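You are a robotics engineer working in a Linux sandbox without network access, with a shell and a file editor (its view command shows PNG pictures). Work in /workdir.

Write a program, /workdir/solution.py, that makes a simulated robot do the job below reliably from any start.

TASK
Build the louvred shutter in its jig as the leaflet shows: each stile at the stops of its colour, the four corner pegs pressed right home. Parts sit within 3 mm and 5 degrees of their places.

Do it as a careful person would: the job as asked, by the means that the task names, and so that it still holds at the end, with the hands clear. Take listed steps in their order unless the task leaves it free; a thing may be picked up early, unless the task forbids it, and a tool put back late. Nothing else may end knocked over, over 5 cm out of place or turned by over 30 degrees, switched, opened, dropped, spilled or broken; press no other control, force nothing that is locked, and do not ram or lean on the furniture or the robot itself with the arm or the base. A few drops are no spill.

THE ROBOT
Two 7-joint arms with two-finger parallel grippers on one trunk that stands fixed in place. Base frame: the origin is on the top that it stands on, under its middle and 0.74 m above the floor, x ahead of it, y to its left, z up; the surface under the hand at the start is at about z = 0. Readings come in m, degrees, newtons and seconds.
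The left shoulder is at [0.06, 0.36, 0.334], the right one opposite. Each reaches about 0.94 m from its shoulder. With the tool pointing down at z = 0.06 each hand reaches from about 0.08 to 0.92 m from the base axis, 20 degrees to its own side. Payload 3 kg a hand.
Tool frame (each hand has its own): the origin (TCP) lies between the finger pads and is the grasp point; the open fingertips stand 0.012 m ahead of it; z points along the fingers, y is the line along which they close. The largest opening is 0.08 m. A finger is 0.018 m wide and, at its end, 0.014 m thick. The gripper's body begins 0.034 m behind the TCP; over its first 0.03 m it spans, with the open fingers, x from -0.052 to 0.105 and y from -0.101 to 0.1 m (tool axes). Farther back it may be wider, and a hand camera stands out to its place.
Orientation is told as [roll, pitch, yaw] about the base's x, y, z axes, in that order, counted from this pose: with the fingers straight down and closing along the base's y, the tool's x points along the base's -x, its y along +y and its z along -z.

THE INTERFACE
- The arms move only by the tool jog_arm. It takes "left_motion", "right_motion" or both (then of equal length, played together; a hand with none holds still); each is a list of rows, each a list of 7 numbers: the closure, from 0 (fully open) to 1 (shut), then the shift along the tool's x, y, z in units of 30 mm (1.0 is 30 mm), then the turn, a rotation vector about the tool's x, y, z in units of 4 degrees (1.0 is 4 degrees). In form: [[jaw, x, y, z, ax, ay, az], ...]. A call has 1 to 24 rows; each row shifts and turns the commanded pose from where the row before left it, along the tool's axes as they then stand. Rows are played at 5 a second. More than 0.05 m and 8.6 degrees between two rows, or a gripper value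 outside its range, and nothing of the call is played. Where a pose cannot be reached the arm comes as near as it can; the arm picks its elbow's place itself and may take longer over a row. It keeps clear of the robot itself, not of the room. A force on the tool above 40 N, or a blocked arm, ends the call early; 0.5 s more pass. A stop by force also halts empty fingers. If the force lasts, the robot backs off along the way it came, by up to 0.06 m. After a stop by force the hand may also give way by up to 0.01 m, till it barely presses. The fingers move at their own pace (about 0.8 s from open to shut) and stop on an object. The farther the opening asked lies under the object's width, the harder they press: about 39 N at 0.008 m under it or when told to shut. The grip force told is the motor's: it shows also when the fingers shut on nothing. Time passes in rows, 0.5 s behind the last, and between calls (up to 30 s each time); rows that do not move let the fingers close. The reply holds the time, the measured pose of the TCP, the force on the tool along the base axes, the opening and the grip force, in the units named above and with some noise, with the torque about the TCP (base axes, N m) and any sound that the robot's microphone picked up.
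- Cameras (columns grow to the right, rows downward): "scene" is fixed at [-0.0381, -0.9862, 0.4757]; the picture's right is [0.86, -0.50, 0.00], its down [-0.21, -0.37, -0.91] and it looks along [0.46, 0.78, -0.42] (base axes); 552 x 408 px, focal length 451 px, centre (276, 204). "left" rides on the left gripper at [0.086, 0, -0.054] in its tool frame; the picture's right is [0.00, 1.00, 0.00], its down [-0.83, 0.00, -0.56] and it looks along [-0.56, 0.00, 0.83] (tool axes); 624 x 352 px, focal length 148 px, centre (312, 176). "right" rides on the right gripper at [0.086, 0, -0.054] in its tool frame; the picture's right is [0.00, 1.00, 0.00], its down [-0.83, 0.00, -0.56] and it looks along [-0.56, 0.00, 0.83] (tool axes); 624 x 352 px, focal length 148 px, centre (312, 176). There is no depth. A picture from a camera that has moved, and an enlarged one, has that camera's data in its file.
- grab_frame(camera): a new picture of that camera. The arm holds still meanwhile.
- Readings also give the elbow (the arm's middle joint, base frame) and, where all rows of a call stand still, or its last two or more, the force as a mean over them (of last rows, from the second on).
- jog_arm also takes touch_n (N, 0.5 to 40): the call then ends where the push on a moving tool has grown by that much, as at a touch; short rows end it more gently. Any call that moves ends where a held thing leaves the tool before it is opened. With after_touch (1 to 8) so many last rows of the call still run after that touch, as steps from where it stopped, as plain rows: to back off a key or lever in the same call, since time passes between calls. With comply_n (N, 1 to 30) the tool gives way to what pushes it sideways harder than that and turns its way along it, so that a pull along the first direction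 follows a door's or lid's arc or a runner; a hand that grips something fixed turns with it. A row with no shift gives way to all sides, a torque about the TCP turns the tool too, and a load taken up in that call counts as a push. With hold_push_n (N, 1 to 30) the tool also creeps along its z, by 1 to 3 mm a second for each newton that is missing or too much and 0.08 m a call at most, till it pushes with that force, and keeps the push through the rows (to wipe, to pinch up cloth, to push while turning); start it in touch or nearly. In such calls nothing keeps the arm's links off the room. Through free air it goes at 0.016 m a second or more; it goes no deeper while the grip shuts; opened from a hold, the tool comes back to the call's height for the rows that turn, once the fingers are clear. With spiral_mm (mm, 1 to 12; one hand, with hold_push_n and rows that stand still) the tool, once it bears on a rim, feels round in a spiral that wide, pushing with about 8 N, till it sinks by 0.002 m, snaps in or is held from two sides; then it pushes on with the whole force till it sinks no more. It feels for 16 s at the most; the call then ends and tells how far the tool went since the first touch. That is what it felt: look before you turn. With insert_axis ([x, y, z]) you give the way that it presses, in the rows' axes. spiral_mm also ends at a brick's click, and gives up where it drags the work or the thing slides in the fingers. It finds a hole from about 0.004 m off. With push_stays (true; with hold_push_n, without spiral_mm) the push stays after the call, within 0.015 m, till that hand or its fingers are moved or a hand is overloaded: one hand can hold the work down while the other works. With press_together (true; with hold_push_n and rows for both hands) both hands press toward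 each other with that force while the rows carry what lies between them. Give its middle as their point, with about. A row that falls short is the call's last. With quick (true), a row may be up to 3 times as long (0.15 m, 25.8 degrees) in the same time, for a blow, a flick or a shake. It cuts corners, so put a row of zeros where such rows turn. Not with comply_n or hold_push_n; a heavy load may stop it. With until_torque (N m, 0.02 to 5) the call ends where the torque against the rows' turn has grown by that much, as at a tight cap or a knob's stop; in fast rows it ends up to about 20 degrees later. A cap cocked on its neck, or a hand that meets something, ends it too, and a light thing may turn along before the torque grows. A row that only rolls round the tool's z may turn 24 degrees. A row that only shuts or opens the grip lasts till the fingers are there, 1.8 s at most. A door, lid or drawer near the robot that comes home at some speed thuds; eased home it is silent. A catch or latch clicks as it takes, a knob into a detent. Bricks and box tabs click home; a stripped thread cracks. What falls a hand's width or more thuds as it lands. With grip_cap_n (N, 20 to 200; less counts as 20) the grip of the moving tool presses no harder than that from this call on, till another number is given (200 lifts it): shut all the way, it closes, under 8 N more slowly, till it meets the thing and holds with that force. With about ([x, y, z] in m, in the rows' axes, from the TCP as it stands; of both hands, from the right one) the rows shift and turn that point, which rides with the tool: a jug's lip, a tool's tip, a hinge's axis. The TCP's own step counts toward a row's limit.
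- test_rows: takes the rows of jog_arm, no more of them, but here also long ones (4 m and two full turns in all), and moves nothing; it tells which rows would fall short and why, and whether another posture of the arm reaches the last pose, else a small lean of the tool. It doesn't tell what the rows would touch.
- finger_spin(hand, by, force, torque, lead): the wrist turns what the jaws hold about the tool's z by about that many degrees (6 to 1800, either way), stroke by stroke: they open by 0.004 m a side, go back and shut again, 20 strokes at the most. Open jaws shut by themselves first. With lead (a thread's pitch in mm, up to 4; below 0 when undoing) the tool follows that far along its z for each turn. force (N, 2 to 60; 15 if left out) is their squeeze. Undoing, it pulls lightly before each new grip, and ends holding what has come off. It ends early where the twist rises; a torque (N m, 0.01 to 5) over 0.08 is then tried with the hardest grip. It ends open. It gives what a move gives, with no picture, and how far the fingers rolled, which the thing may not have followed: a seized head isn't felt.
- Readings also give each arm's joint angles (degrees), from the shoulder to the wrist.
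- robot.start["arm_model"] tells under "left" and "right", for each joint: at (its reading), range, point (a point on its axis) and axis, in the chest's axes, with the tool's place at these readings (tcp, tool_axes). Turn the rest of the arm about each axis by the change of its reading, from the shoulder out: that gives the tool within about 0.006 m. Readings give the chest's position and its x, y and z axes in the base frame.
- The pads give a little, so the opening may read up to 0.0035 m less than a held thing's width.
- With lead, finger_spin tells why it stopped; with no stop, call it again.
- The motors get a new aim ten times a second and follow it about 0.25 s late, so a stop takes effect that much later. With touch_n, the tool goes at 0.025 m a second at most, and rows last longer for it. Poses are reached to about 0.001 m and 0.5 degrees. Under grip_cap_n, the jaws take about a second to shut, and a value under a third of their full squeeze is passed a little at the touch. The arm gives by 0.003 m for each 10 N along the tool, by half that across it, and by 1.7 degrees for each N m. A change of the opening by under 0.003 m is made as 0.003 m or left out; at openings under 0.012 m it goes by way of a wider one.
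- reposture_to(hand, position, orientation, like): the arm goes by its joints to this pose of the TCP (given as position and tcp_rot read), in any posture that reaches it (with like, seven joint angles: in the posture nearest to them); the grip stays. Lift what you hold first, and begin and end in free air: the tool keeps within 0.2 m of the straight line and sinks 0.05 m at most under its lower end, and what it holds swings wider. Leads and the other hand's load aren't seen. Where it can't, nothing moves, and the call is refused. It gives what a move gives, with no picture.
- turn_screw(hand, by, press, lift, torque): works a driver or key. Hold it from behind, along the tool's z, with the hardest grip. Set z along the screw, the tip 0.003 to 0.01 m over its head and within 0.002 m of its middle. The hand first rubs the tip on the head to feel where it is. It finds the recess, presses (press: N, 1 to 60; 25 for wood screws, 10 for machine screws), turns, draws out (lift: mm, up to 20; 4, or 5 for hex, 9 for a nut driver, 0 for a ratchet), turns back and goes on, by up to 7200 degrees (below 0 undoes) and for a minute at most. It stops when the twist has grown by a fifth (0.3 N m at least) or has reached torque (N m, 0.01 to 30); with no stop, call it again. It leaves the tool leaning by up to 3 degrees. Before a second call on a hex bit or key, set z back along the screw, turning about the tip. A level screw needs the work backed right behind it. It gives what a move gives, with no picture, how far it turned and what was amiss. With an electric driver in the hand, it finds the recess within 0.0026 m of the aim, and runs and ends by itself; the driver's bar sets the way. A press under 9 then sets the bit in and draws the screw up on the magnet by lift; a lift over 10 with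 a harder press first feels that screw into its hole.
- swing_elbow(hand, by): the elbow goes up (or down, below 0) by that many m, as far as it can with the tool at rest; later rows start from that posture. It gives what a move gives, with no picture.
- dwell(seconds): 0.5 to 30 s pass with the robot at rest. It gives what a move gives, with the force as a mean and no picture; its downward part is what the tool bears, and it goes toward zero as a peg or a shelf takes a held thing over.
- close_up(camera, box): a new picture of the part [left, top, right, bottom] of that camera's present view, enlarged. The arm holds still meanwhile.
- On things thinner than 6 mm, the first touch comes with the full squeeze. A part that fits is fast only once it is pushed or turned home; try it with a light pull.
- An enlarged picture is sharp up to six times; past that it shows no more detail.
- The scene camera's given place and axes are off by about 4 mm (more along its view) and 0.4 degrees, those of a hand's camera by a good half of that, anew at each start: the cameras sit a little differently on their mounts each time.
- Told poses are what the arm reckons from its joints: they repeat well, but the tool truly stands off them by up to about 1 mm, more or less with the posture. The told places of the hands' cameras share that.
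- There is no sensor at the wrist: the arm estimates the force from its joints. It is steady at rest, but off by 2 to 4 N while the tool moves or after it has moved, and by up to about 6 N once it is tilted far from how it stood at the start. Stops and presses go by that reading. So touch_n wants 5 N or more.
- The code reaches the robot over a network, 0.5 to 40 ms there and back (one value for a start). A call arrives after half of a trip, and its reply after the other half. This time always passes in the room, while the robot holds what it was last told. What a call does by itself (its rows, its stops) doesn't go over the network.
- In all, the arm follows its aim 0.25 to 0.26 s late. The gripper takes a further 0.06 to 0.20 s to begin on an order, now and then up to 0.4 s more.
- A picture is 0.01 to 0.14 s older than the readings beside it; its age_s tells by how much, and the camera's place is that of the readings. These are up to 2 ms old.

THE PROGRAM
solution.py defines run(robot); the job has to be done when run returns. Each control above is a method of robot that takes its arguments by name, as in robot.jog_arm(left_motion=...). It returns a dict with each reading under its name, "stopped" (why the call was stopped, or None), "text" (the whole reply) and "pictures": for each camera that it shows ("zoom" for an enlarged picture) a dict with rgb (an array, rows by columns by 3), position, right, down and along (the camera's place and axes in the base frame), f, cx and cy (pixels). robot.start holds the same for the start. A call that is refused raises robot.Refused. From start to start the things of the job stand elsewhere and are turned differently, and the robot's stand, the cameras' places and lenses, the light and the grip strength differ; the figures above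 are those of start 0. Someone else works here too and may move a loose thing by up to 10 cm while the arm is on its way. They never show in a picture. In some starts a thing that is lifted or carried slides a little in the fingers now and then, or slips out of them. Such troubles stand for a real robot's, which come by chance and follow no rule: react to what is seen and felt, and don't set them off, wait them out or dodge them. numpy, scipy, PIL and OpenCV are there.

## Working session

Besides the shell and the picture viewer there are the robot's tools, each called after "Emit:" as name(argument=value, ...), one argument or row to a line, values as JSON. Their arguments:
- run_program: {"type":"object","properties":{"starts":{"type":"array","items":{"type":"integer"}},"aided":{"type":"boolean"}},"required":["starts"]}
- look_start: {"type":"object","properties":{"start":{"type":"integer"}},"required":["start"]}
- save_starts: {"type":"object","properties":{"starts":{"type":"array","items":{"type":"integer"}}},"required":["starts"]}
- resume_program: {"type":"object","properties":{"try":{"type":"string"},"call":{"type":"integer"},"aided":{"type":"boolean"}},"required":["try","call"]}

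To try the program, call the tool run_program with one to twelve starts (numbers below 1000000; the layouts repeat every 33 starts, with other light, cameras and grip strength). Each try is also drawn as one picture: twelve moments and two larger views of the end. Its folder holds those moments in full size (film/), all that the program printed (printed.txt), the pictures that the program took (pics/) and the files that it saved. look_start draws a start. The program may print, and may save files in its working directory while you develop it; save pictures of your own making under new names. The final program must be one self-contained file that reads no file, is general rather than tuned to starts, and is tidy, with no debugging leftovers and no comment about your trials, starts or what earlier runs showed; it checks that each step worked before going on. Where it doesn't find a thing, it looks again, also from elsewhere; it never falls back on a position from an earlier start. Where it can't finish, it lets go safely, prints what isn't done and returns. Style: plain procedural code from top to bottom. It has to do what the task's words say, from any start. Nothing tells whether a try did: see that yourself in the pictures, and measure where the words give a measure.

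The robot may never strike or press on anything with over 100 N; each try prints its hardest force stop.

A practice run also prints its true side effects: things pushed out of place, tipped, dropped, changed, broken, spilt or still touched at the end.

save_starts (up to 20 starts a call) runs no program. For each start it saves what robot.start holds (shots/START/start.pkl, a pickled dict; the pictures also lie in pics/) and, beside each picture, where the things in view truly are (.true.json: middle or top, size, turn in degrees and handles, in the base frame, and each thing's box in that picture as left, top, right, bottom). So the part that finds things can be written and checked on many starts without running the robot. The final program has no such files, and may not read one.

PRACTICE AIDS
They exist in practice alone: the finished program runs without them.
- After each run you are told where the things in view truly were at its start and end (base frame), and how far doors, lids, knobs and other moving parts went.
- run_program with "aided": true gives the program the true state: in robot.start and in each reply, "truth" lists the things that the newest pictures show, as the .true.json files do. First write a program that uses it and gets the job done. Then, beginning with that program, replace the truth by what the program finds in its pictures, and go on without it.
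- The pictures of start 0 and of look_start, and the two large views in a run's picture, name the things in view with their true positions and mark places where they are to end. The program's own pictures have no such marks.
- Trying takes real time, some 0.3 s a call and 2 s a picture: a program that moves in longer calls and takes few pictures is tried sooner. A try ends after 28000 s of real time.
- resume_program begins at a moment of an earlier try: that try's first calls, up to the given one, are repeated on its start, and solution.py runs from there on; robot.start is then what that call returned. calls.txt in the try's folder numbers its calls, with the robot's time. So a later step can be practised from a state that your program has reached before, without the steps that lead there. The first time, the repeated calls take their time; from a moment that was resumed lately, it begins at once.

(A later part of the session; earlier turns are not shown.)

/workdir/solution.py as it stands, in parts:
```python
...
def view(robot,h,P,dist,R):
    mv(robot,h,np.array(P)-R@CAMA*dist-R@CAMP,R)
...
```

Emit:
run_program(
  starts=[0,1,16],
)

```text
start 0: the program ran to its end; ended at 110 s after 179 calls; force stops 0; side effects: none; picture: runs/006_start0/film.png
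truly, at the start (base frame, m): front shutter stile middle [0.34, 0.339, 0.018], turned 2.0 degrees; cover strip middle [0.372, 0.414, 0.005], turned -3.0 degrees; shutter rail middle [0.575, -0.397, 0.023], turned 51.0 degrees; back shutter stile middle [0.318, 0.262, 0.018], turned 0.0 degrees; cover strip middle [0.403, 0.502, 0.005], turned 5.0 degrees; shutter rail middle [0.251, -0.56, 0.023], turned 94.0 degrees; louvre slat middle [0.29, -0.213, 0.023], turned -90.0 degrees; louvre slat middle [0.29, -0.247, 0.023], turned -90.0 degrees; louvre slat middle [0.29, -0.281, 0.023], turned -90.0 degrees; louvre slat middle [0.29, -0.315, 0.023], turned -90.0 degrees; louvre slat middle [0.29, -0.349, 0.023], turned -90.0 degrees; louvre slat middle [0.29, -0.383, 0.023], turned -90.0 degrees; louvre slat middle [0.29, -0.417, 0.023], turned -90.0 degrees; corner peg middle [0.267, -0.485, 0.034], turned -90.0 degrees; corner peg middle [0.309, -0.485, 0.034], turned -90.0 degrees; corner peg middle [0.351, -0.485, 0.034], turned -90.0 degrees
truly, at the end (base frame, m): front shutter stile middle [0.34, 0.339, 0.018], turned 2.0 degrees; cover strip middle [0.372, 0.414, 0.005], turned -3.0 degrees; shutter rail middle [0.575, -0.397, 0.023], turned 51.0 degrees; back shutter stile middle [0.318, 0.262, 0.018], turned 0.0 degrees; cover strip middle [0.403, 0.502, 0.005], turned 5.0 degrees; shutter rail middle [0.251, -0.56, 0.023], turned 94.0 degrees; louvre slat middle [0.29, -0.213, 0.023], turned -90.0 degrees; louvre slat middle [0.29, -0.247, 0.023], turned -90.0 degrees; louvre slat middle [0.29, -0.281, 0.023], turned -90.0 degrees; louvre slat middle [0.29, -0.315, 0.023], turned -90.0 degrees; louvre slat middle [0.29, -0.349, 0.023], turned -90.0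 degrees; louvre slat middle [0.29, -0.383, 0.023], turned -90.0 degrees; louvre slat middle [0.29, -0.417, 0.023], turned -90.0 degrees; corner peg middle [0.267, -0.485, 0.034], turned -90.0 degrees; corner peg middle [0.309, -0.485, 0.034], turned -90.0 degrees; corner peg middle [0.351, -0.485, 0.034], turned -90.0 degrees
.1] [-0.1 -0.6  0.2] [0.2  0.09 0.04] [31.1, 1.6, 25.1, 132.2, -15.4, 68.5, -25.2]
[-0.6  0.2  0.9] [-0.08 -0.    0.16] [-0.4 -0.4  1. ] [-0.  -0.  -0.1] [-0.5, -16.0, -4.4, 137.6, -3.7, 92.3, -3.5]
[ 0.1 -1.   1.2] [ 0.09 -0.   -0.13] [-0.4 -1.   1.1] [ 0.09 -0.1  -0.13] [-0.1, -4.3, -4.2, 124.6, -1.9, 79.6, -3.6]
[-0.  -0.7  0.7] [ 0.  -0.4  0. ] [-0.2 -0.7  1. ] [ 0.08 -0.2  -0.06] [3.9, 1.0, 0.0, 140.5, 2.2, 72.2, 2.6]
[-0.3  0.3  1. ] [0.13 0.06 0.09] [-0.3  0.2  1. ] [ 0.16  0.15 -0.12] [3.9, -26.9, 10.0, 171.5, 15.7, 36.9, 69.9]
[-0.2 -0.4  1. ] [0.09 0.03 0.  ] [-0.3 -0.2  1. ] [0.09 0.03 0.  ] [13.1, -28.9, -16.9, 172.1, -20.7, 39.2, -55.2]
[-0.2 -0.6  0.7] [-0.   0.1  0.1] [-0.1 -0.5  0.9] [0. 0. 0.] [2.6, -11.8, -13.2, 133.7, -6.2, 77.7, -7.5]
[-0.1 -0.5  0.9] [0. 0. 0.] [-0.1 -0.5  0.9] [0. 0. 0.] [2.6, -11.8, -13.2, 133.7, -6.2, 77.7, -7.5]
[-0.6  0.2  0.1] [-0.   0.1  0.3] [-0.6 -0.5  0.1] [0.17 0.1  0.19] [9.8, 10.2, 34.5, 112.5, 17.8, 84.4, 39.1]
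[-0.3 -0.7  0.5] [0.36 0.17 0.3 ] [-0.1 -1.   0.3] [0.27 0.15 0.22] [15.5, 4.1, 38.0, 135.9, 10.2, 52.2, 36.3]
[-0.4 -0.3 -0.5] [-0.21  0.07 -0.14] [-0.5 -0.2 -0.2] [-0.13  0.   -0.24] [20.2, 30.6, 38.1, 103.8, -12.7, 86.3, 15.0]
[-0.6 -0.9 -0.1] [0.1 0.1 0.1] [-0.5 -0.6 -0. ] [-0.   0.1  0.1] [5.6, -5.3, 45.4, 150.7, 7.1, 33.2, -45.1]
[-0.2 -0.9  0.2] [-0.   0.   0.1] [-0.2 -0.9  0.2] [-0.06  0.07  0.05] [16.8, 13.9, 50.7, 128.7, -41.1, 65.5, -36.7]
[-0.3  0.1  0.2] [0.2 0.1 0.1] [-0.3 -0.1  0.1] [ 0.1 -0.  -0.1] [-12.4, 18.2, 61.0, 133.3, -24.9, 40.3, -113.1]
[-0.1 -0.7  0.1] [-0.2  -0.09  0.04] [ 0.  -0.7  0.1] [-0.2  -0.09  0.14] [12.8, 13.8, 48.9, 121.4, -22.5, 74.2, -16.3]
[-0.8 -0.9  0.5] [ 0.08 -0.1  -0.26] [-0.3 -0.3  0.7] [ 0.  -0.1  0. ] [-23.0, -16.7, 16.8, 137.7, 0.1, 91.9, -8.4]
[ 0.3 -0.3  1.2] [ 0.09  0.2  -0.13] [-0.2 -0.4  1.4] [ 0.09  0.1  -0.13] [-22.3, -4.4, 17.3, 124.4, -0.4, 79.8, -5.0]
[ 0.1 -0.4  1.1] [-0.16  0.3  -0.09] [-0.3 -0.6  0.8] [-0.17  0.2  -0.09] [-21.7, 1.5, 16.6, 140.1, -3.5, 72.6, -2.8]
[ 0.2 -0.4  1.6] [ 0.03  0.09 -0.11] [ 0.2 -0.3  1.1] [ 0.03  0.09 -0.11] [-16.6, -26.2, 3.6, 171.5, -5.8, 35.5, -78.6]
[ 0.  -0.8  1.1] [-0.22  0.03  0.01] [ 0.  -0.8  1.1] [-0.13  0.06  0.01] [-27.4, -31.3, 31.9, 171.1, 31.3, 42.4, 45.9]
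[ 0.1 -1.1  1.4] [-0.09  0.   -0.07] [-0.2 -1.1  1.1] [-0.19  0.   -0.23] [-30.5, -12.2, 18.3, 133.7, -0.8, 77.4, -12.6]
[-0.2 -1.1  1.1] [-0.19  0.   -0.23] [-0.2 -1.1  1.1] [-0.19  0.   -0.23] [-30.5, -12.1, 18.3, 133.7, -0.8, 77.4, -12.6]

start 1: the program ran to its end; ended at 112 s after 179 calls; force stops 0; side effects: none; picture: runs/006_start1/film.png
truly, at the start (base frame, m): front shutter stile middle [0.351, 0.343, 0.018], turned -3.0 degrees; cover strip middle [0.38, 0.405, 0.005], turned 0.0 degrees; shutter rail middle [0.432, -0.294, 0.023], turned 0.0 degrees; back shutter stile middle [0.456, 0.266, 0.018], turned -3.0 degrees; cover strip middle [0.451, 0.532, 0.005], turned -17.0 degrees; shutter rail middle [0.6, -0.383, 0.023], turned -103.0 degrees; louvre slat middle [0.29, -0.213, 0.023], turned -90.0 degrees; louvre slat middle [0.29, -0.247, 0.023], turned -90.0 degrees; louvre slat middle [0.29, -0.281, 0.023], turned -90.0 degrees; louvre slat middle [0.29, -0.315, 0.023], turned -90.0 degrees; louvre slat middle [0.29, -0.349, 0.023], turned -90.0 degrees; louvre slat middle [0.29, -0.383, 0.023], turned -90.0 degrees; louvre slat middle [0.29, -0.417, 0.023], turned -90.0 degrees; corner peg middle [0.267, -0.485, 0.034], turned -90.0 degrees; corner peg middle [0.351, -0.485, 0.034], turned -90.0 degrees; corner peg middle [0.393, -0.485, 0.034], turned -90.0 degrees
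truly, at the end (base frame, m): front shutter stile middle [0.351, 0.343, 0.018], turned -3.0 degrees; cover strip middle [0.38, 0.405, 0.005], turned 0.0 degrees; shutter rail middle [0.432, -0.294, 0.023], turned 0.0 degrees; back shutter stile middle [0.456, 0.266, 0.018], turned -3.0 degrees; cover strip middle [0.451, 0.532, 0.005], turned -17.0 degrees; shutter rail middle [0.6, -0.383, 0.023], turned -103.0 degrees; louvre slat middle [0.29, -0.213, 0.023], turned -90.0 degrees; louvre slat middle [0.29, -0.247, 0.023], turned -90.0 degrees; louvre slat middle [0.29, -0.281, 0.023], turned -90.0 degrees; louvre slat middle [0.29, -0.315, 0.023], turned -90.0 degrees; louvre slat middle [0.29, -0.349, 0.023], turned -90.0 degrees; louvre slat middle [0.29, -0.383, 0.023], turned -90.0 degrees; louvre slat middle [0.29, -0.417, 0.023], turned -90.0 degrees; corner peg middle [0.267, -0.485, 0.034], turned -90.0 degrees; corner peg middle [0.309, -0.485, 0.034], turned -90.0 degrees; corner peg middle [0.351, -0.485, 0.034], turned -90.0 degrees
3 0.2 0.3] [0.2  0.09 0.14] [30.4, 1.5, 25.7, 132.3, -15.4, 68.4, -25.3]
[-1.   0.5  0.8] [-0.25 -0.    0.27] [-0.9  0.   0.8] [-0.17  0.    0.01] [-1.2, -16.1, -3.9, 137.8, -3.5, 92.2, -3.7]
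[-0.3  0.3  1.4] [0.09 0.   0.17] [-0.5  0.3  1.2] [0.09 0.   0.17] [-0.7, -4.3, -3.7, 124.5, -1.9, 79.7, -3.6]
[-0.2 -0.4  1. ] [ 0.17 -0.2   0.09] [-0.3  0.3  1.4] [ 0.08 -0.2   0.14] [3.2, 0.9, 0.5, 140.5, 2.2, 72.2, 2.6]
[-0.1  0.3  1.4] [ 0.09 -0.03  0.1 ] [-0.1  0.2  1.3] [ 0.03  0.09 -0.11] [3.1, -27.1, 10.9, 171.5, 16.5, 37.0, 69.3]
[ 0.2 -0.2  0.9] [-0.07  0.19  0.12] [ 0.2 -0.1  0.9] [-0.07  0.19  0.32] [12.5, -28.6, -16.2, 171.9, -19.8, 39.2, -55.6]
[-0.5 -0.3  1.1] [0.28 0.1  0.2 ] [-0.4 -0.2  0.7] [ 0.38  0.1  -0.04] [1.6, -11.8, -12.2, 133.8, -6.3, 77.6, -7.4]
[-0.4 -0.2  0.7] [ 0.28  0.1  -0.  ] [-0.4 -0.2  0.7] [ 0.28  0.1  -0.  ] [1.6, -11.8, -12.2, 133.8, -6.3, 77.6, -7.4]
[0.2 0.7 0.1] [ 0.  -0.   0.1] [0.4 0.3 0.2] [ 0.  -0.   0.1] [12.8, 10.1, 31.4, 112.3, 18.1, 84.6, 39.0]
[0.2 0.1 0.5] [0.1  0.02 0.27] [0.3 0.  0.7] [-0.02  0.1   0.3 ] [18.5, 4.1, 35.1, 135.5, 10.1, 52.5, 36.5]
[ 0.   0.6 -0.1] [-0.1   0.19 -0.06] [-0.1  0.5 -0.1] [-0.08  0.06 -0.2 ] [22.4, 29.9, 35.6, 103.7, -11.5, 86.2, 13.9]
[ 0.2 -0.2 -0.3] [-0.1  0.1  0.1] [ 0.3  0.2 -0.1] [-0.2  0.1 -0.1] [9.0, -4.7, 41.8, 150.4, 5.5, 33.5, -43.8]
[0.8 0.2 0.9] [-0.08 -0.06 -0.1 ] [0.5 0.1 0.4] [ 0.06 -0.07 -0.15] [19.9, 13.2, 47.4, 128.6, -40.3, 65.0, -37.0]
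[-0.   0.3  0.6] [ 0.3 -0.  -0.1] [-0.1  0.2  0.4] [ 0.2 -0.1 -0.1] [-7.4, 15.7, 56.0, 133.6, -20.7, 39.2, -116.1]
[0.2 0.9 1.4] [-0.2   0.18  0.02] [0.5 1.  0.6] [-0.2   0.18  0.02] [16.1, 13.2, 45.3, 121.0, -21.4, 74.1, -17.1]
[-0.6 -0.4  0.8] [-0.08 -0.1  -0.24] [-0.4  0.3  0.7] [-0.17 -0.1   0.01] [-18.9, -16.5, 13.1, 137.8, -0.6, 92.0, -7.3]
[0.4 0.7 0.8] [-0.19  0.3  -0.03] [0.  0.4 1.1] [-0.19  0.2  -0.13] [-18.2, -4.2, 13.5, 124.3, -0.9, 79.9, -4.5]
[-0.5 -0.1  1.4] [ 0.08 -0.2  -0.06] [-0.3 -0.1  1.5] [-0.33  0.1  -0.08] [-17.8, 1.3, 12.8, 140.2, -3.4, 72.5, -2.7]
[-0.2  0.5  1.5] [-0.  -0.   0.1] [-0.3  0.3  1.5] [-0.06  0.13 -0.11] [-13.8, -26.4, 0.2, 171.5, -8.6, 35.9, -76.5]
[0.3 0.1 1.1] [-0.23  0.34 -0.17] [0.2 0.1 1. ] [-0.14  0.37  0.03] [-23.5, -30.1, 27.3, 171.2, 27.5, 41.5, 48.6]
[0.2 0.  1.5] [-0.09  0.1   0.23] [-0.2  0.1  1.1] [-0.09  0.    0.03] [-25.4, -11.9, 13.6, 133.8, -1.6, 77.4, -11.9]
[-0.2  0.1  1.1] [-0.09  0.1   0.03] [-0.2  0.1  1.1] [-0.09  0.1   0.03] [-25.4, -11.9, 13.6, 133.8, -1.6, 77.4, -11.9]

start 16: the program ran to its end; ended at 109 s after 179 calls; force stops 0; side effects: none; picture: runs/006_start16/film.png
truly, at the start (base frame, m): front shutter stile middle [0.37, 0.338, 0.018], turned -1.0 degrees; cover strip middle [0.336, 0.412, 0.005], turned -4.0 degrees; shutter rail middle [0.497, -0.073, 0.023], turned 2.0 degrees; back shutter stile middle [0.343, 0.275, 0.018], turned 2.0 degrees; cover strip middle [0.395, 0.528, 0.005], turned 167.0 degrees; shutter rail middle [0.503, -0.325, 0.023], turned -14.0 degrees; louvre slat middle [0.29, -0.213, 0.023], turned -90.0 degrees; louvre slat middle [0.29, -0.247, 0.023], turned -90.0 degrees; louvre slat middle [0.29, -0.281, 0.023], turned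 -90.0 degrees; louvre slat middle [0.29, -0.315, 0.023], turned -90.0 degrees; louvre slat middle [0.29, -0.349, 0.023], turned -90.0 degrees; louvre slat middle [0.29, -0.383, 0.023], turned -90.0 degrees; louvre slat middle [0.29, -0.417, 0.023], turned -90.0 degrees; corner peg middle [0.267, -0.485, 0.034], turned -90.0 degrees; corner peg middle [0.309, -0.485, 0.034], turned -90.0 degrees; corner peg middle [0.351, -0.485, 0.034], turned -90.0 degrees
truly, at the end (base frame, m): front shutter stile middle [0.37, 0.338, 0.018], turned -1.0 degrees; cover strip middle [0.336, 0.412, 0.005], turned -4.0 degrees; shutter rail middle [0.497, -0.073, 0.023], turned 2.0 degrees; back shutter stile middle [0.343, 0.275, 0.018], turned 2.0 degrees; cover strip middle [0.395, 0.528, 0.005], turned 167.0 degrees; shutter rail middle [0.503, -0.325, 0.023], turned -14.0 degrees; louvre slat middle [0.29, -0.213, 0.023], turned -90.0 degrees; louvre slat middle [0.29, -0.247, 0.023], turned -90.0 degrees; louvre slat middle [0.29, -0.281, 0.023], turned -90.0 degrees; louvre slat middle [0.29, -0.315, 0.023], turned -90.0 degrees; louvre slat middle [0.29, -0.349, 0.023], turned -90.0 degrees; louvre slat middle [0.29, -0.383, 0.023], turned -90.0 degrees; louvre slat middle [0.29, -0.417, 0.023], turned -90.0 degrees; corner peg middle [0.267, -0.485, 0.034], turned -90.0 degrees; corner peg middle [0.309, -0.485, 0.034], turned -90.0 degrees; corner peg middle [0.351, -0.485, 0.034], turned -90.0 degrees
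[ 0.5 -0.4  1. ] [0. 0. 0.] [31.5, 1.5, 24.6, 132.3, -15.4, 68.4, -25.4]
[-0.2  0.1  1.3] [ 0.08 -0.1   0.24] [-0.2 -0.3  1.5] [0.08 0.   0.04] [-0.2, -16.1, -4.7, 137.6, -3.8, 92.3, -3.3]
[-0.2  0.1  1.3] [-0.09  0.2   0.03] [-0.3  0.2  1.3] [-0.09  0.1   0.03] [0.2, -4.2, -4.6, 124.4, -1.8, 79.8, -3.7]
[-0.5 -0.2  1.4] [0.08 0.   0.14] [-0.4 -0.2  1.5] [ 0.  -0.1  0.2] [4.2, 1.0, -0.3, 140.4, 2.3, 72.4, 2.6]
[-0.4  0.4  1.2] [-0.06  0.13  0.19] [-0.4  0.3  1.1] [-0.06  0.13 -0.01] [4.0, -27.0, 9.7, 171.5, 15.9, 37.0, 69.8]
[-0.4 -0.4  1.2] [ 0.  -0.   0.2] [-0.3 -0.5  1.1] [-0.03  0.09  0.11] [13.2, -28.9, -17.0, 172.0, -20.5, 39.3, -55.2]
[ 0.1 -0.8  1.7] [0.09 0.   0.17] [ 0.  -0.8  1.3] [0.09 0.   0.07] [2.7, -11.9, -13.2, 133.7, -6.2, 77.7, -7.3]
[ 0.  -0.8  1.3] [0.09 0.   0.07] [ 0.  -0.8  1.3] [0.09 0.   0.07] [2.7, -11.9, -13.2, 133.7, -6.2, 77.7, -7.3]
[0.1 0.6 0.1] [-0.25  0.3   0.17] [-0.1  0.3  0. ] [-0.08  0.2   0.16] [16.4, 9.9, 27.6, 112.0, 18.7, 85.0, 38.6]
[-1.1 -0.3  0. ] [ 0.08  0.12 -0.03] [-1.  -0.3  0.4] [ 0.08  0.12 -0.13] [22.1, 3.8, 31.5, 135.8, 10.8, 52.4, 36.4]
[-0.2  0.6 -0.2] [-0.18  0.26  0.24] [-0.3  0.4 -0.1] [-0.15  0.13  0.1 ] [26.4, 28.6, 30.9, 103.6, -9.5, 86.0, 12.1]
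[-0.3 -0.4  0.4] [0.1 0.3 0.2] [-0.5  0.   0.3] [0.  0.3 0. ] [15.4, -4.4, 35.3, 150.5, 5.1, 33.4, -43.7]
[-0.4  0.3  0.1] [-0.02 -0.13 -0.05] [-0.3  0.3  0.2] [ 0.   0.  -0.1] [25.4, 12.0, 41.8, 128.7, -38.7, 64.0, -38.1]
[-0.2  0.2  0.1] [ 0.   0.  -0.1] [-0.6  0.   0.2] [-0.  -0.1 -0.2] [-0.5, 13.4, 49.2, 133.8, -16.5, 38.5, -118.8]
[0.3 0.2 0.5] [ 0.   -0.09  0.04] [0.4 0.1 0.5] [-0.   0.   0.2] [20.3, 12.1, 40.9, 121.5, -20.3, 73.3, -18.2]
[-0.5 -0.6  1.4] [-0.17  0.   -0.19] [-0.5  0.3  1. ] [-0.25  0.   -0.03] [-12.9, -16.1, 7.4, 137.7, -1.8, 92.1, -5.9]
[ 0.2  0.2 -0.2] [-0.19  0.4  -0.13] [-0.3  0.1  0.1] [-0.19  0.2  -0.13] [-12.3, -4.1, 7.7, 124.4, -1.3, 79.8, -4.1]
[-0.4  0.   0.3] [-0.17  0.1  -0.09] [-0.3 -0.1  0.5] [-0.08  0.1  -0.14] [-12.2, 1.4, 7.1, 140.2, -3.2, 72.4, -3.0]
[-1.3  0.3  1.3] [ 0.03  0.09 -0.01] [-1.2  0.4  1.2] [-0.06  0.13 -0.21] [-10.6, -26.4, -3.9, 171.5, -11.5, 36.1, -74.4]
[-0.7  0.1  0.9] [-0.23  0.34 -0.17] [-0.7  0.1  0.9] [-0.23  0.34  0.03] [-20.5, -29.6, 23.7, 171.6, 24.9, 40.8, 50.5]
[-0.1 -0.7  1.1] [-0.   0.   0.1] [-0.4 -0.5  0.8] [ 0.   0.  -0.1] [-21.7, -11.7, 10.0, 133.8, -2.2, 77.3, -11.3]
[-0.4 -0.5  0.8] [ 0.   0.  -0.1] [-0.4 -0.5  0.8] [ 0.   0.  -0.1] [-21.7, -11.7, 10.0, 133.8, -2.2, 77.3, -11.3]
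```

```bash
cd /workdir; ls runs/006_start0; cat > dev/show.py <<'E'
import sys,pickle,cv2,numpy as np
def tile(ims,out,n=3,sc=1):
    ims=[np.ascontiguousarray(i) for i in ims]
    H=max(i.shape[0] for i in ims);W=max(i.shape[1] for i in ims)
    ims=[cv2.copyMakeBorder(i,0,H-i.shape[0],0,W-i.shape[1],0) for i in ims]
    while len(ims)%n: ims.append(ims[0]*0)
    im=np.vstack([np.hstack(ims[i:i+n]) for i in range(0,len(ims),n)])
    if sc!=1: im=cv2.resize(im,None,fx=sc,fy=sc,interpolation=cv2.INTER_AREA)
    cv2.imwrite(out,im[:,:,::-1])
def lab(im,t,rot=True):
    im=np.ascontiguousarray(im[::-1,::-1] if rot else im).copy(); cv2.putText(im,str(t),(3,14),0,0.5,(255,255,0),1); return im
E
python3 -c "
exec(open('dev/show.py').read())
ims=[]
Ls=[pickle.load(open(f'runs/006_start{s}/log.pkl','rb')) for s in (0,1,16)]
print([(i,z['hand'][0],z['tag']) for i,z in enumerate(Ls[0]) if i==0 or Ls[0][i-1]['tag']!=z['tag']])
for i in [0,36,51,53,92]:
  for L in Ls: ims.append(lab(L[i]['rgb'],i))
tile(ims,'v/a.png',3,0.9)
"
```

```text
calls.txt
film
film.png
log.pkl
pics
printed.txt
solution.py
[(0, 'l', 'jig0'), (5, 'l', 'jig1'), (10, 'l', 'jig2'), (15, 'l', 'jig3'), (20, 'l', 'jig4'), (25, 'l', 'jig5'), (30, 'l', 'jig6'), (35, 'l', 'survey'), (39, 'l', 'parts0'), (43, 'l', 'parts1'), (47, 'l', 'parts2'), (51, 'l', 'finger'), (55, 'r', 'jig0'), (60, 'r', 'jig1'), (65, 'r', 'jig2'), (70, 'r', 'jig3'), (75, 'r', 'jig4'), (80, 'r', 'jig5'), (85, 'r', 'jig6'), (90, 'r', 'survey'), (94, 'r', 'parts0'), (101, 'r', 'parts1'), (108, 'r', 'parts2'), (115, 'r', 'finger')]
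```

View /workdir/v/a.png

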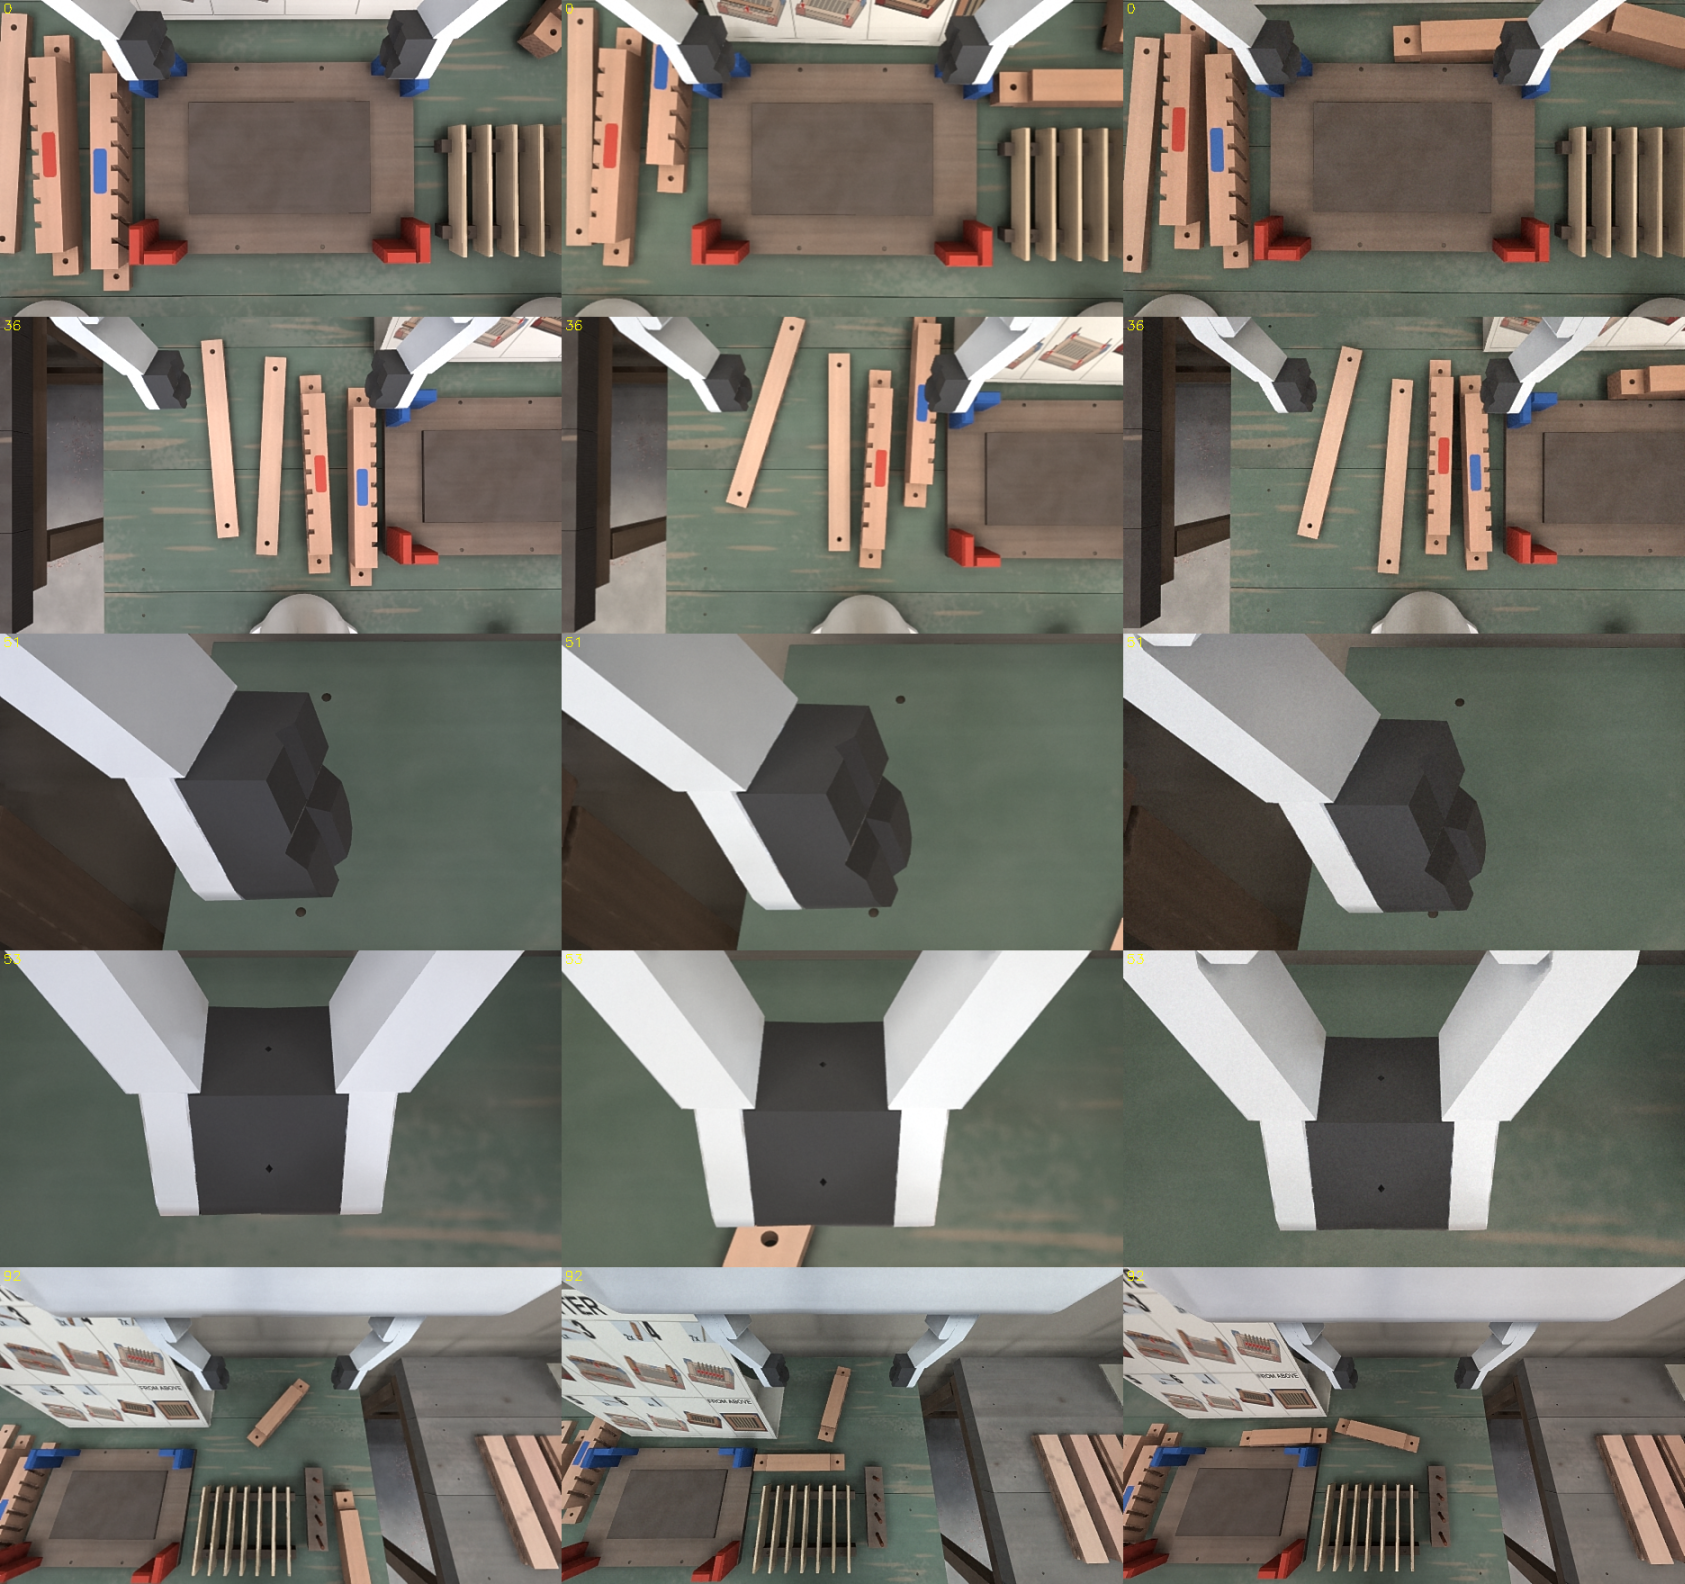

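```bash
cd /workdir; mkdir -p src; cat > src/10_geometry.py <<'E'
# ---------------------------------------------------------------- poses and solids

def shift(x=0.0, y=0.0, z=0.0):
    pose = np.eye(4)
    pose[:3, 3] = x, y, z
    return pose


def turn(axis, degrees):
    pose = np.eye(4)
    pose[:3, :3] = Rotation.from_euler(axis, degrees, degrees=True).as_matrix()
    return pose


def twist(x):
    """The pose for a shift (m) and a rotation vector (rad)."""
    pose = shift(*x[:3])
    pose[:3, :3] = cv2.Rodrigues(np.array(x[3:6], float))[0]
    return pose


def inverse(pose):
    back = np.eye(4)
    back[:3, :3] = pose[:3, :3].T
    back[:3, 3] = -pose[:3, :3].T @ pose[:3, 3]
    return back


def apply(pose, points):
    return np.asarray(points, float) @ pose[:3, :3].T + pose[:3, 3]


def difference(first, second):
    """Shift and rotation vector, in base axes, that lead from the first pose to the second."""
    spin = Rotation.from_matrix(second[:3, :3] @ first[:3, :3].T).as_rotvec()
    return np.r_[second[:3, 3] - first[:3, 3], spin]


def nudged(pose, change):
    """The pose shifted, and turned about its own origin, in base axes."""
    moved = twist(change)
    moved[:3, 3] += pose[:3, 3]
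    moved[:3, :3] = moved[:3, :3] @ pose[:3, :3]
    return moved


def apart(first, second):
    """Distance (m) and angle (degrees) between two poses."""
    change = difference(first, second)
    return np.linalg.norm(change[:3]), np.degrees(np.linalg.norm(change[3:]))


def heading(pose):
    return np.degrees(np.arctan2(pose[1, 0], pose[0, 0]))


def block(low, high, chamfer=0.0):
    """A box as half spaces (normal, offset); its top edges may be chamfered."""
    planes = [np.r_[axis, high[i]] for i, axis in enumerate(np.eye(3))]
    planes += [np.r_[-axis, -low[i]] for i, axis in enumerate(np.eye(3))]
    if chamfer:
        planes += [(planes[i] + planes[2] - [0, 0, 0, chamfer]) / np.sqrt(2) for i in (0, 1, 3, 4)]
    return np.array(planes)


def placed(solids, pose):
    moved = []
    for planes in solids:
        normals = planes[:, :3] @ pose[:3, :3].T
        moved.append(np.c_[normals, planes[:, 3] + normals @ pose[:3, 3]])
    return moved


def hidden(points, eye, solids):
    """Which of the points have a solid between them and the eye."""
    blocked = np.zeros(len(points), bool)
    rays = eye - points
    for planes in solids:
        height = points @ planes[:, :3].T - planes[:, 3] + 0.0001
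        rate = rays @ planes[:, :3].T + 1e-12
        crossing = -height / rate
        enter = np.where(rate < 0, crossing, 0.0).max(1).clip(0)
        leave = np.where(rate > 0, crossing, 1.0).min(1).clip(None, 1)
        blocked |= enter < leave
    return blocked


def clearance(points, solids):
    """Lower bound of the distance from the points to the solids; negative inside."""
    return min([(points @ p[:, :3].T - p[:, 3]).max(1).min() for p in solids], default=1.0)


def chain(points, closed=False):
    points = list(points) + (list(points[:1]) if closed else [])
    return list(zip(points[:-1], points[1:]))


def corners(low, high, z, inset=0.0):
    x0, y0, x1, y1 = low[0] + inset, low[1] + inset, high[0] - inset, high[1] - inset
    return [(x0, y0, z), (x1, y0, z), (x1, y1, z), (x0, y1, z)]


def block_edges(low, high, chamfer=0.0):
    foot, brow = corners(low, high, low[2]), corners(low, high, high[2] - chamfer)
    edges = chain(foot, True) + chain(brow, True) + list(zip(foot, brow))
    if chamfer:
        edges += chain(corners(low, high, high[2], chamfer), True)
    return edges


def profile_edges(profile, half_width):
    """Edges of an (x, z) outline drawn out along y."""
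    near, far = ([(x, side * half_width, z) for x, z in profile] for side in (-1, 1))
    return chain(near, True) + chain(far, True) + list(zip(near, far))


def ring(x, y, z, radius):
    angles = np.arange(20) * np.pi / 10
    radius /= np.cos(np.pi / 20)
    return chain([(x + radius * np.cos(a), y + radius * np.sin(a), z) for a in angles], True)


def shape(edges, solids, spacing=0.003):
    """A model: points along its edges, their directions, and its solids."""
    points, directions, numbers = [], [], []
    for number, (start, end) in enumerate(np.array(edges, float)):
        length = np.linalg.norm(end - start)
        count = max(1, int(round(length / spacing)))
        points += [start + (end - start) * (i + 0.5) / count for i in range(count)]
        directions += [(end - start) / length] * count
        numbers += [number] * count
    return dict(points=np.array(points), directions=np.array(directions), numbers=np.array(numbers),
                solids=solids)


E
cat > src/30_vision.py <<'E'
# ---------------------------------------------------------------- fitting models to pictures

def camera(view):
    return view["told"] @ MOUNT[view["hand"]]


def pixels(view, points):
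    """Array coordinates of points that are given in the camera's frame."""
    return points[..., :2] / np.maximum(points[..., 2:], 1e-4) * view["f"] + view["centre"]


def project(view, points):
    return pixels(view, apply(inverse(camera(view)), points))


def unproject(view, spots, z):
    """Where the rays through these pixels meet the level z."""
    eye = camera(view)
    flat = (np.atleast_2d(spots) - view["centre"]) / view["f"]
    rays = np.c_[flat, np.ones(len(flat))] @ eye[:3, :3].T
    return eye[:3, 3] + rays * ((z - eye[2, 3]) / np.minimum(rays[:, 2:], -1e-3))


def sample(image, spots):
    spots = spots.astype(np.float32)
    return cv2.remap(image, spots[..., 0], spots[..., 1], cv2.INTER_LINEAR, borderMode=cv2.BORDER_REPLICATE)


def gripper_solids(opening, margin):
    solids = [block((-0.034, -0.105, -0.12), (0.034, 0.105, -0.036 + margin))]
    for pose in (np.eye(4), turn("z", 180)):
        inner, wide = opening / 2 - margin, 0.0095 + margin
        solids += placed([block((-wide, inner, -0.011), (wide, opening / 2 + 0.015 + margin, 0.0115 + margin)),
                          block((-wide - 0.002, inner + 0.006, -0.05),
                                (wide + 0.002, opening / 2 + 0.028 + margin, -0.008))], pose)
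    return solids


def in_sight(view, points, solids, border=4):
    """Which of these points of the base frame the picture shows."""
    eye = camera(view)
    local = apply(inverse(eye), points)
    spots = pixels(view, local)
    size = np.array(view["image"].shape[1::-1])
    shown = (local[:, 2] > 0.02) & (spots > border).all(1) & (spots < size - 1 - border).all(1)
    own = placed(gripper_solids(view["opening"], 0.002), view["tool"])
    shown[shown] = ~hidden(points[shown], eye[:3, 3], list(solids) + own)
    return shown


def match_edges(view, model, pose, solids, reach):
    """For each visible edge point of the model, the colour steps near it in the picture (reach in m)."""
    shown = np.flatnonzero(in_sight(view, apply(pose, model["points"]), placed(model["solids"], pose) + solids))
    if len(shown) < 3:
        return None
    relative = inverse(camera(view)) @ pose
    local = apply(relative, model["points"][shown])
    spots = pixels(view, local)
    scale = view["f"] / local[:, 2]
    along = pixels(view, local + 1e-4 * model["directions"][shown] @ relative[:3, :3].T) - spots
    length = np.linalg.norm(along, axis=1)
    along /= length[:, None] + 1e-12
    across = along[:, ::-1] * [1, -1]

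    offsets = spots[None] - spots[:, None]
    crowded = ((np.abs((offsets * across[:, None]).sum(2)) < 3.0)
               & (np.abs((offsets * along[:, None]).sum(2)) < 18 * length[:, None])
               & (np.abs(along @ along.T) > 0.97)
               & (model["numbers"][shown][None] != model["numbers"][shown][:, None])).any(1)
    span = np.clip(reach * scale, 2.5, 45)
    steps = np.arange(-np.ceil(span.max()) - 2, np.ceil(span.max()) + 3)
    line = spots[:, None] + steps[None, :, None] * across[:, None]
    profile = sum(sample(view["image"], line + k * along[:, None]) for k in (-1.2, 0, 1.2)) / 3
    slope = np.linalg.norm(profile[:, 2:] - profile[:, :-2], axis=2)
    before, here, after = slope[:, :-2], slope[:, 1:-1], slope[:, 2:]
    where = steps[2:-2] + 0.5 * (before - after) / np.minimum(before - 2 * here + after, -1e-6)
    strength = np.where((here > before) & (here >= after) & (np.abs(where) < span[:, None]), here, 0)
    best = np.argsort(-strength, axis=1)[:, :3]
    strength, where = np.take_along_axis(strength, best, 1), np.take_along_axis(where, best, 1)
    found = (strength > EDGE_STEP) & (strength > 0.25 * strength[:, :1])
    targets = np.where(found, (spots * across).sum(1)[:, None] + where, 1e4)
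    weight = np.clip(strength / 25, 0.2, 1) * np.where(crowded, 0.1, 1.0)[:, None]
    weight *= np.clip(length / (0.6e-4 * scale), 0.1, 1)[:, None]
    return dict(view=view, points=model["points"][shown], across=across, targets=targets, weight=weight,
                scale=scale)


def misfit(match, relative):
    """Signed pixel distances from the projected edge points to their candidate steps."""
    spots = pixels(match["view"], apply(relative, match["points"]))
    return (spots * match["across"]).sum(1)[:, None] - match["targets"]


def adjust(matches, relative, x, spread, width):
    """Robust least squares over x; relative(x, view) is the model's pose in that camera's frame."""
    for narrowing in (1.0, 0.7, 0.5, 0.4):
        normal = np.diag(1 / spread ** 2)
        pull = -x / spread ** 2
        for match in matches:
            errors = misfit(match, relative(x, match["view"]))
            soft = np.maximum(narrowing * width * match["scale"], 0.7)[:, None]
            weights = match["weight"] / (1 + (errors / soft) ** 2) ** 2
            choice = weights.argmax(1)[:, None]
            error = np.take_along_axis(errors, choice, 1)[:, 0]
            weight = np.take_along_axis(weights, choice, 1)[:, 0] / EDGE_NOISE ** 2
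            slopes = np.array([misfit(match, relative(x + 1e-5 * unit, match["view"]))[:, 0] - errors[:, 0]
                               for unit in np.eye(len(x))]) / 1e-5
            normal += (slopes * weight) @ slopes.T
            pull -= slopes @ (weight * error)
        x = x + np.linalg.solve(normal, pull)
    return x


def support(matches, pose):
    """The share of the visible edge points that lie on a step of colour."""
    hits = [np.abs(misfit(m, inverse(camera(m["view"])) @ pose)).min(1) < np.maximum(1.2, 0.0004 * m["scale"])
            for m in matches]
    return np.concatenate(hits).mean() if sum(map(len, hits)) >= 10 else 0.0


def fit(views, model, guess, spread, reaches, solids=()):
    """The model's pose near the guess, and its support. The spread (m, degrees) is in the model's axes."""
    spread = np.maximum(np.r_[spread[:3], np.radians(spread[3:])], 1e-6)
    x, matches = np.zeros(6), []
    for reach in reaches:
        matches = [match_edges(view, model, guess @ twist(x), list(solids), reach) for view in views]
        matches = [match for match in matches if match]
        x = adjust(matches, lambda x, view: inverse(camera(view)) @ guess @ twist(x), x, spread, reach)
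    return guess @ twist(x), support(matches, guess @ twist(x))


E
cat > dev/base.py <<'E'
import cv2,numpy as np,pickle,time,json
from scipy.spatial.transform import Rotation
np.set_printoptions(precision=2,suppress=True,linewidth=170)
exec(open('dev/show.py').read())
MOUNT={'left':np.eye(4),'right':np.eye(4)};EDGE_STEP=5;EDGE_NOISE=1.5
exec(open('src/10_geometry.py').read());exec(open('src/30_vision.py').read())
def mkview(z):
    T=np.eye(4);T[:3,:3]=Rotation.from_matrix(np.c_[z['right'],z['down'],z['along']]).as_matrix();T[:3,3]=z['position']
    tool=np.eye(4);tool[:3,3],tool[:3,:3]=z['tool']
    return dict(told=T,hand=z['hand'],f=z['f'],centre=np.array([z['cx'],z['cy']])-0.5,image=cv2.GaussianBlur(z['rgb'].astype(np.float32),(0,0),0.7),tool=tool,opening=z['opening'],tag=z['tag'])
def draw(view,items,solids=(),k=1):
    im=cv2.resize(view['image'].clip(0,255).astype(np.uint8),None,fx=k,fy=k,interpolation=cv2.INTER_CUBIC)
    for model,pose in items:
        P=apply(pose,model['points']);s=in_sight(view,P,placed(model['solids'],pose)+list(solids))
        for u,v in (project(view,P[s])+0.5)*k-0.5: cv2.circle(im,(int(u*16),int(v*16)),14,(0,255,255),-1,cv2.LINE_AA,4)
    return im
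def load(s,run='006'): return [mkview(z) for z in pickle.load(open(f'runs/{run}_start{s}/log.pkl','rb'))]
E
cat > dev/jig0.py <<'E'
exec(open('dev/base.py').read())
def jig(d):
    a,b,z0,c,e,z1,ui,vi,l1,l2,z2,ch,uo,vo=np.array(d)/1000
    edges=block_edges((-a,-b,0),(a,b,z0))[4:]+chain(corners((-c,-e),(c,e),z1),True)
    solids=[block((-a,-b,0),(a,b,z0)),block((-c,-e,0),(c,e,z1))]
    for sx in (-1,1):
        for sy in (-1,1):
            for p,q in (((l1,vi,z0),(uo,vo,z2)),((ui,l2,z0),(uo,vi,z2))):
                p,q=np.array(p)*[sx,sy,1],np.array(q)*[sx,sy,1]
                lo,hi=np.minimum(p,q),np.maximum(p,q)
                edges+=block_edges(lo,hi,ch);solids.append(block(lo,hi,ch))
    return edges,solids
D0=[136,191,8,78,129,12,116,171,86,131,58,4,136,191]
if __name__=='__main__':
    V=load(0);m=shape(*jig(D0))
    T,s=fit(V[:1],m,shift(0.335,0.03),[.01,.01,.001,.1,.1,2],[.008,.004,.002]);print(T,s)
    tile([lab(draw(V[i],[(m,T)]),i) for i in (0,1,6,16,17,18)],'v/a.png',3)
E
python3 dev/jig0.py
```

```text
[[ 1.   -0.01  0.    0.34]
 [ 0.01  1.   -0.    0.03]
 [-0.    0.    1.    0.  ]
 [ 0.    0.    0.    1.  ]] 0.7452830188679245
```

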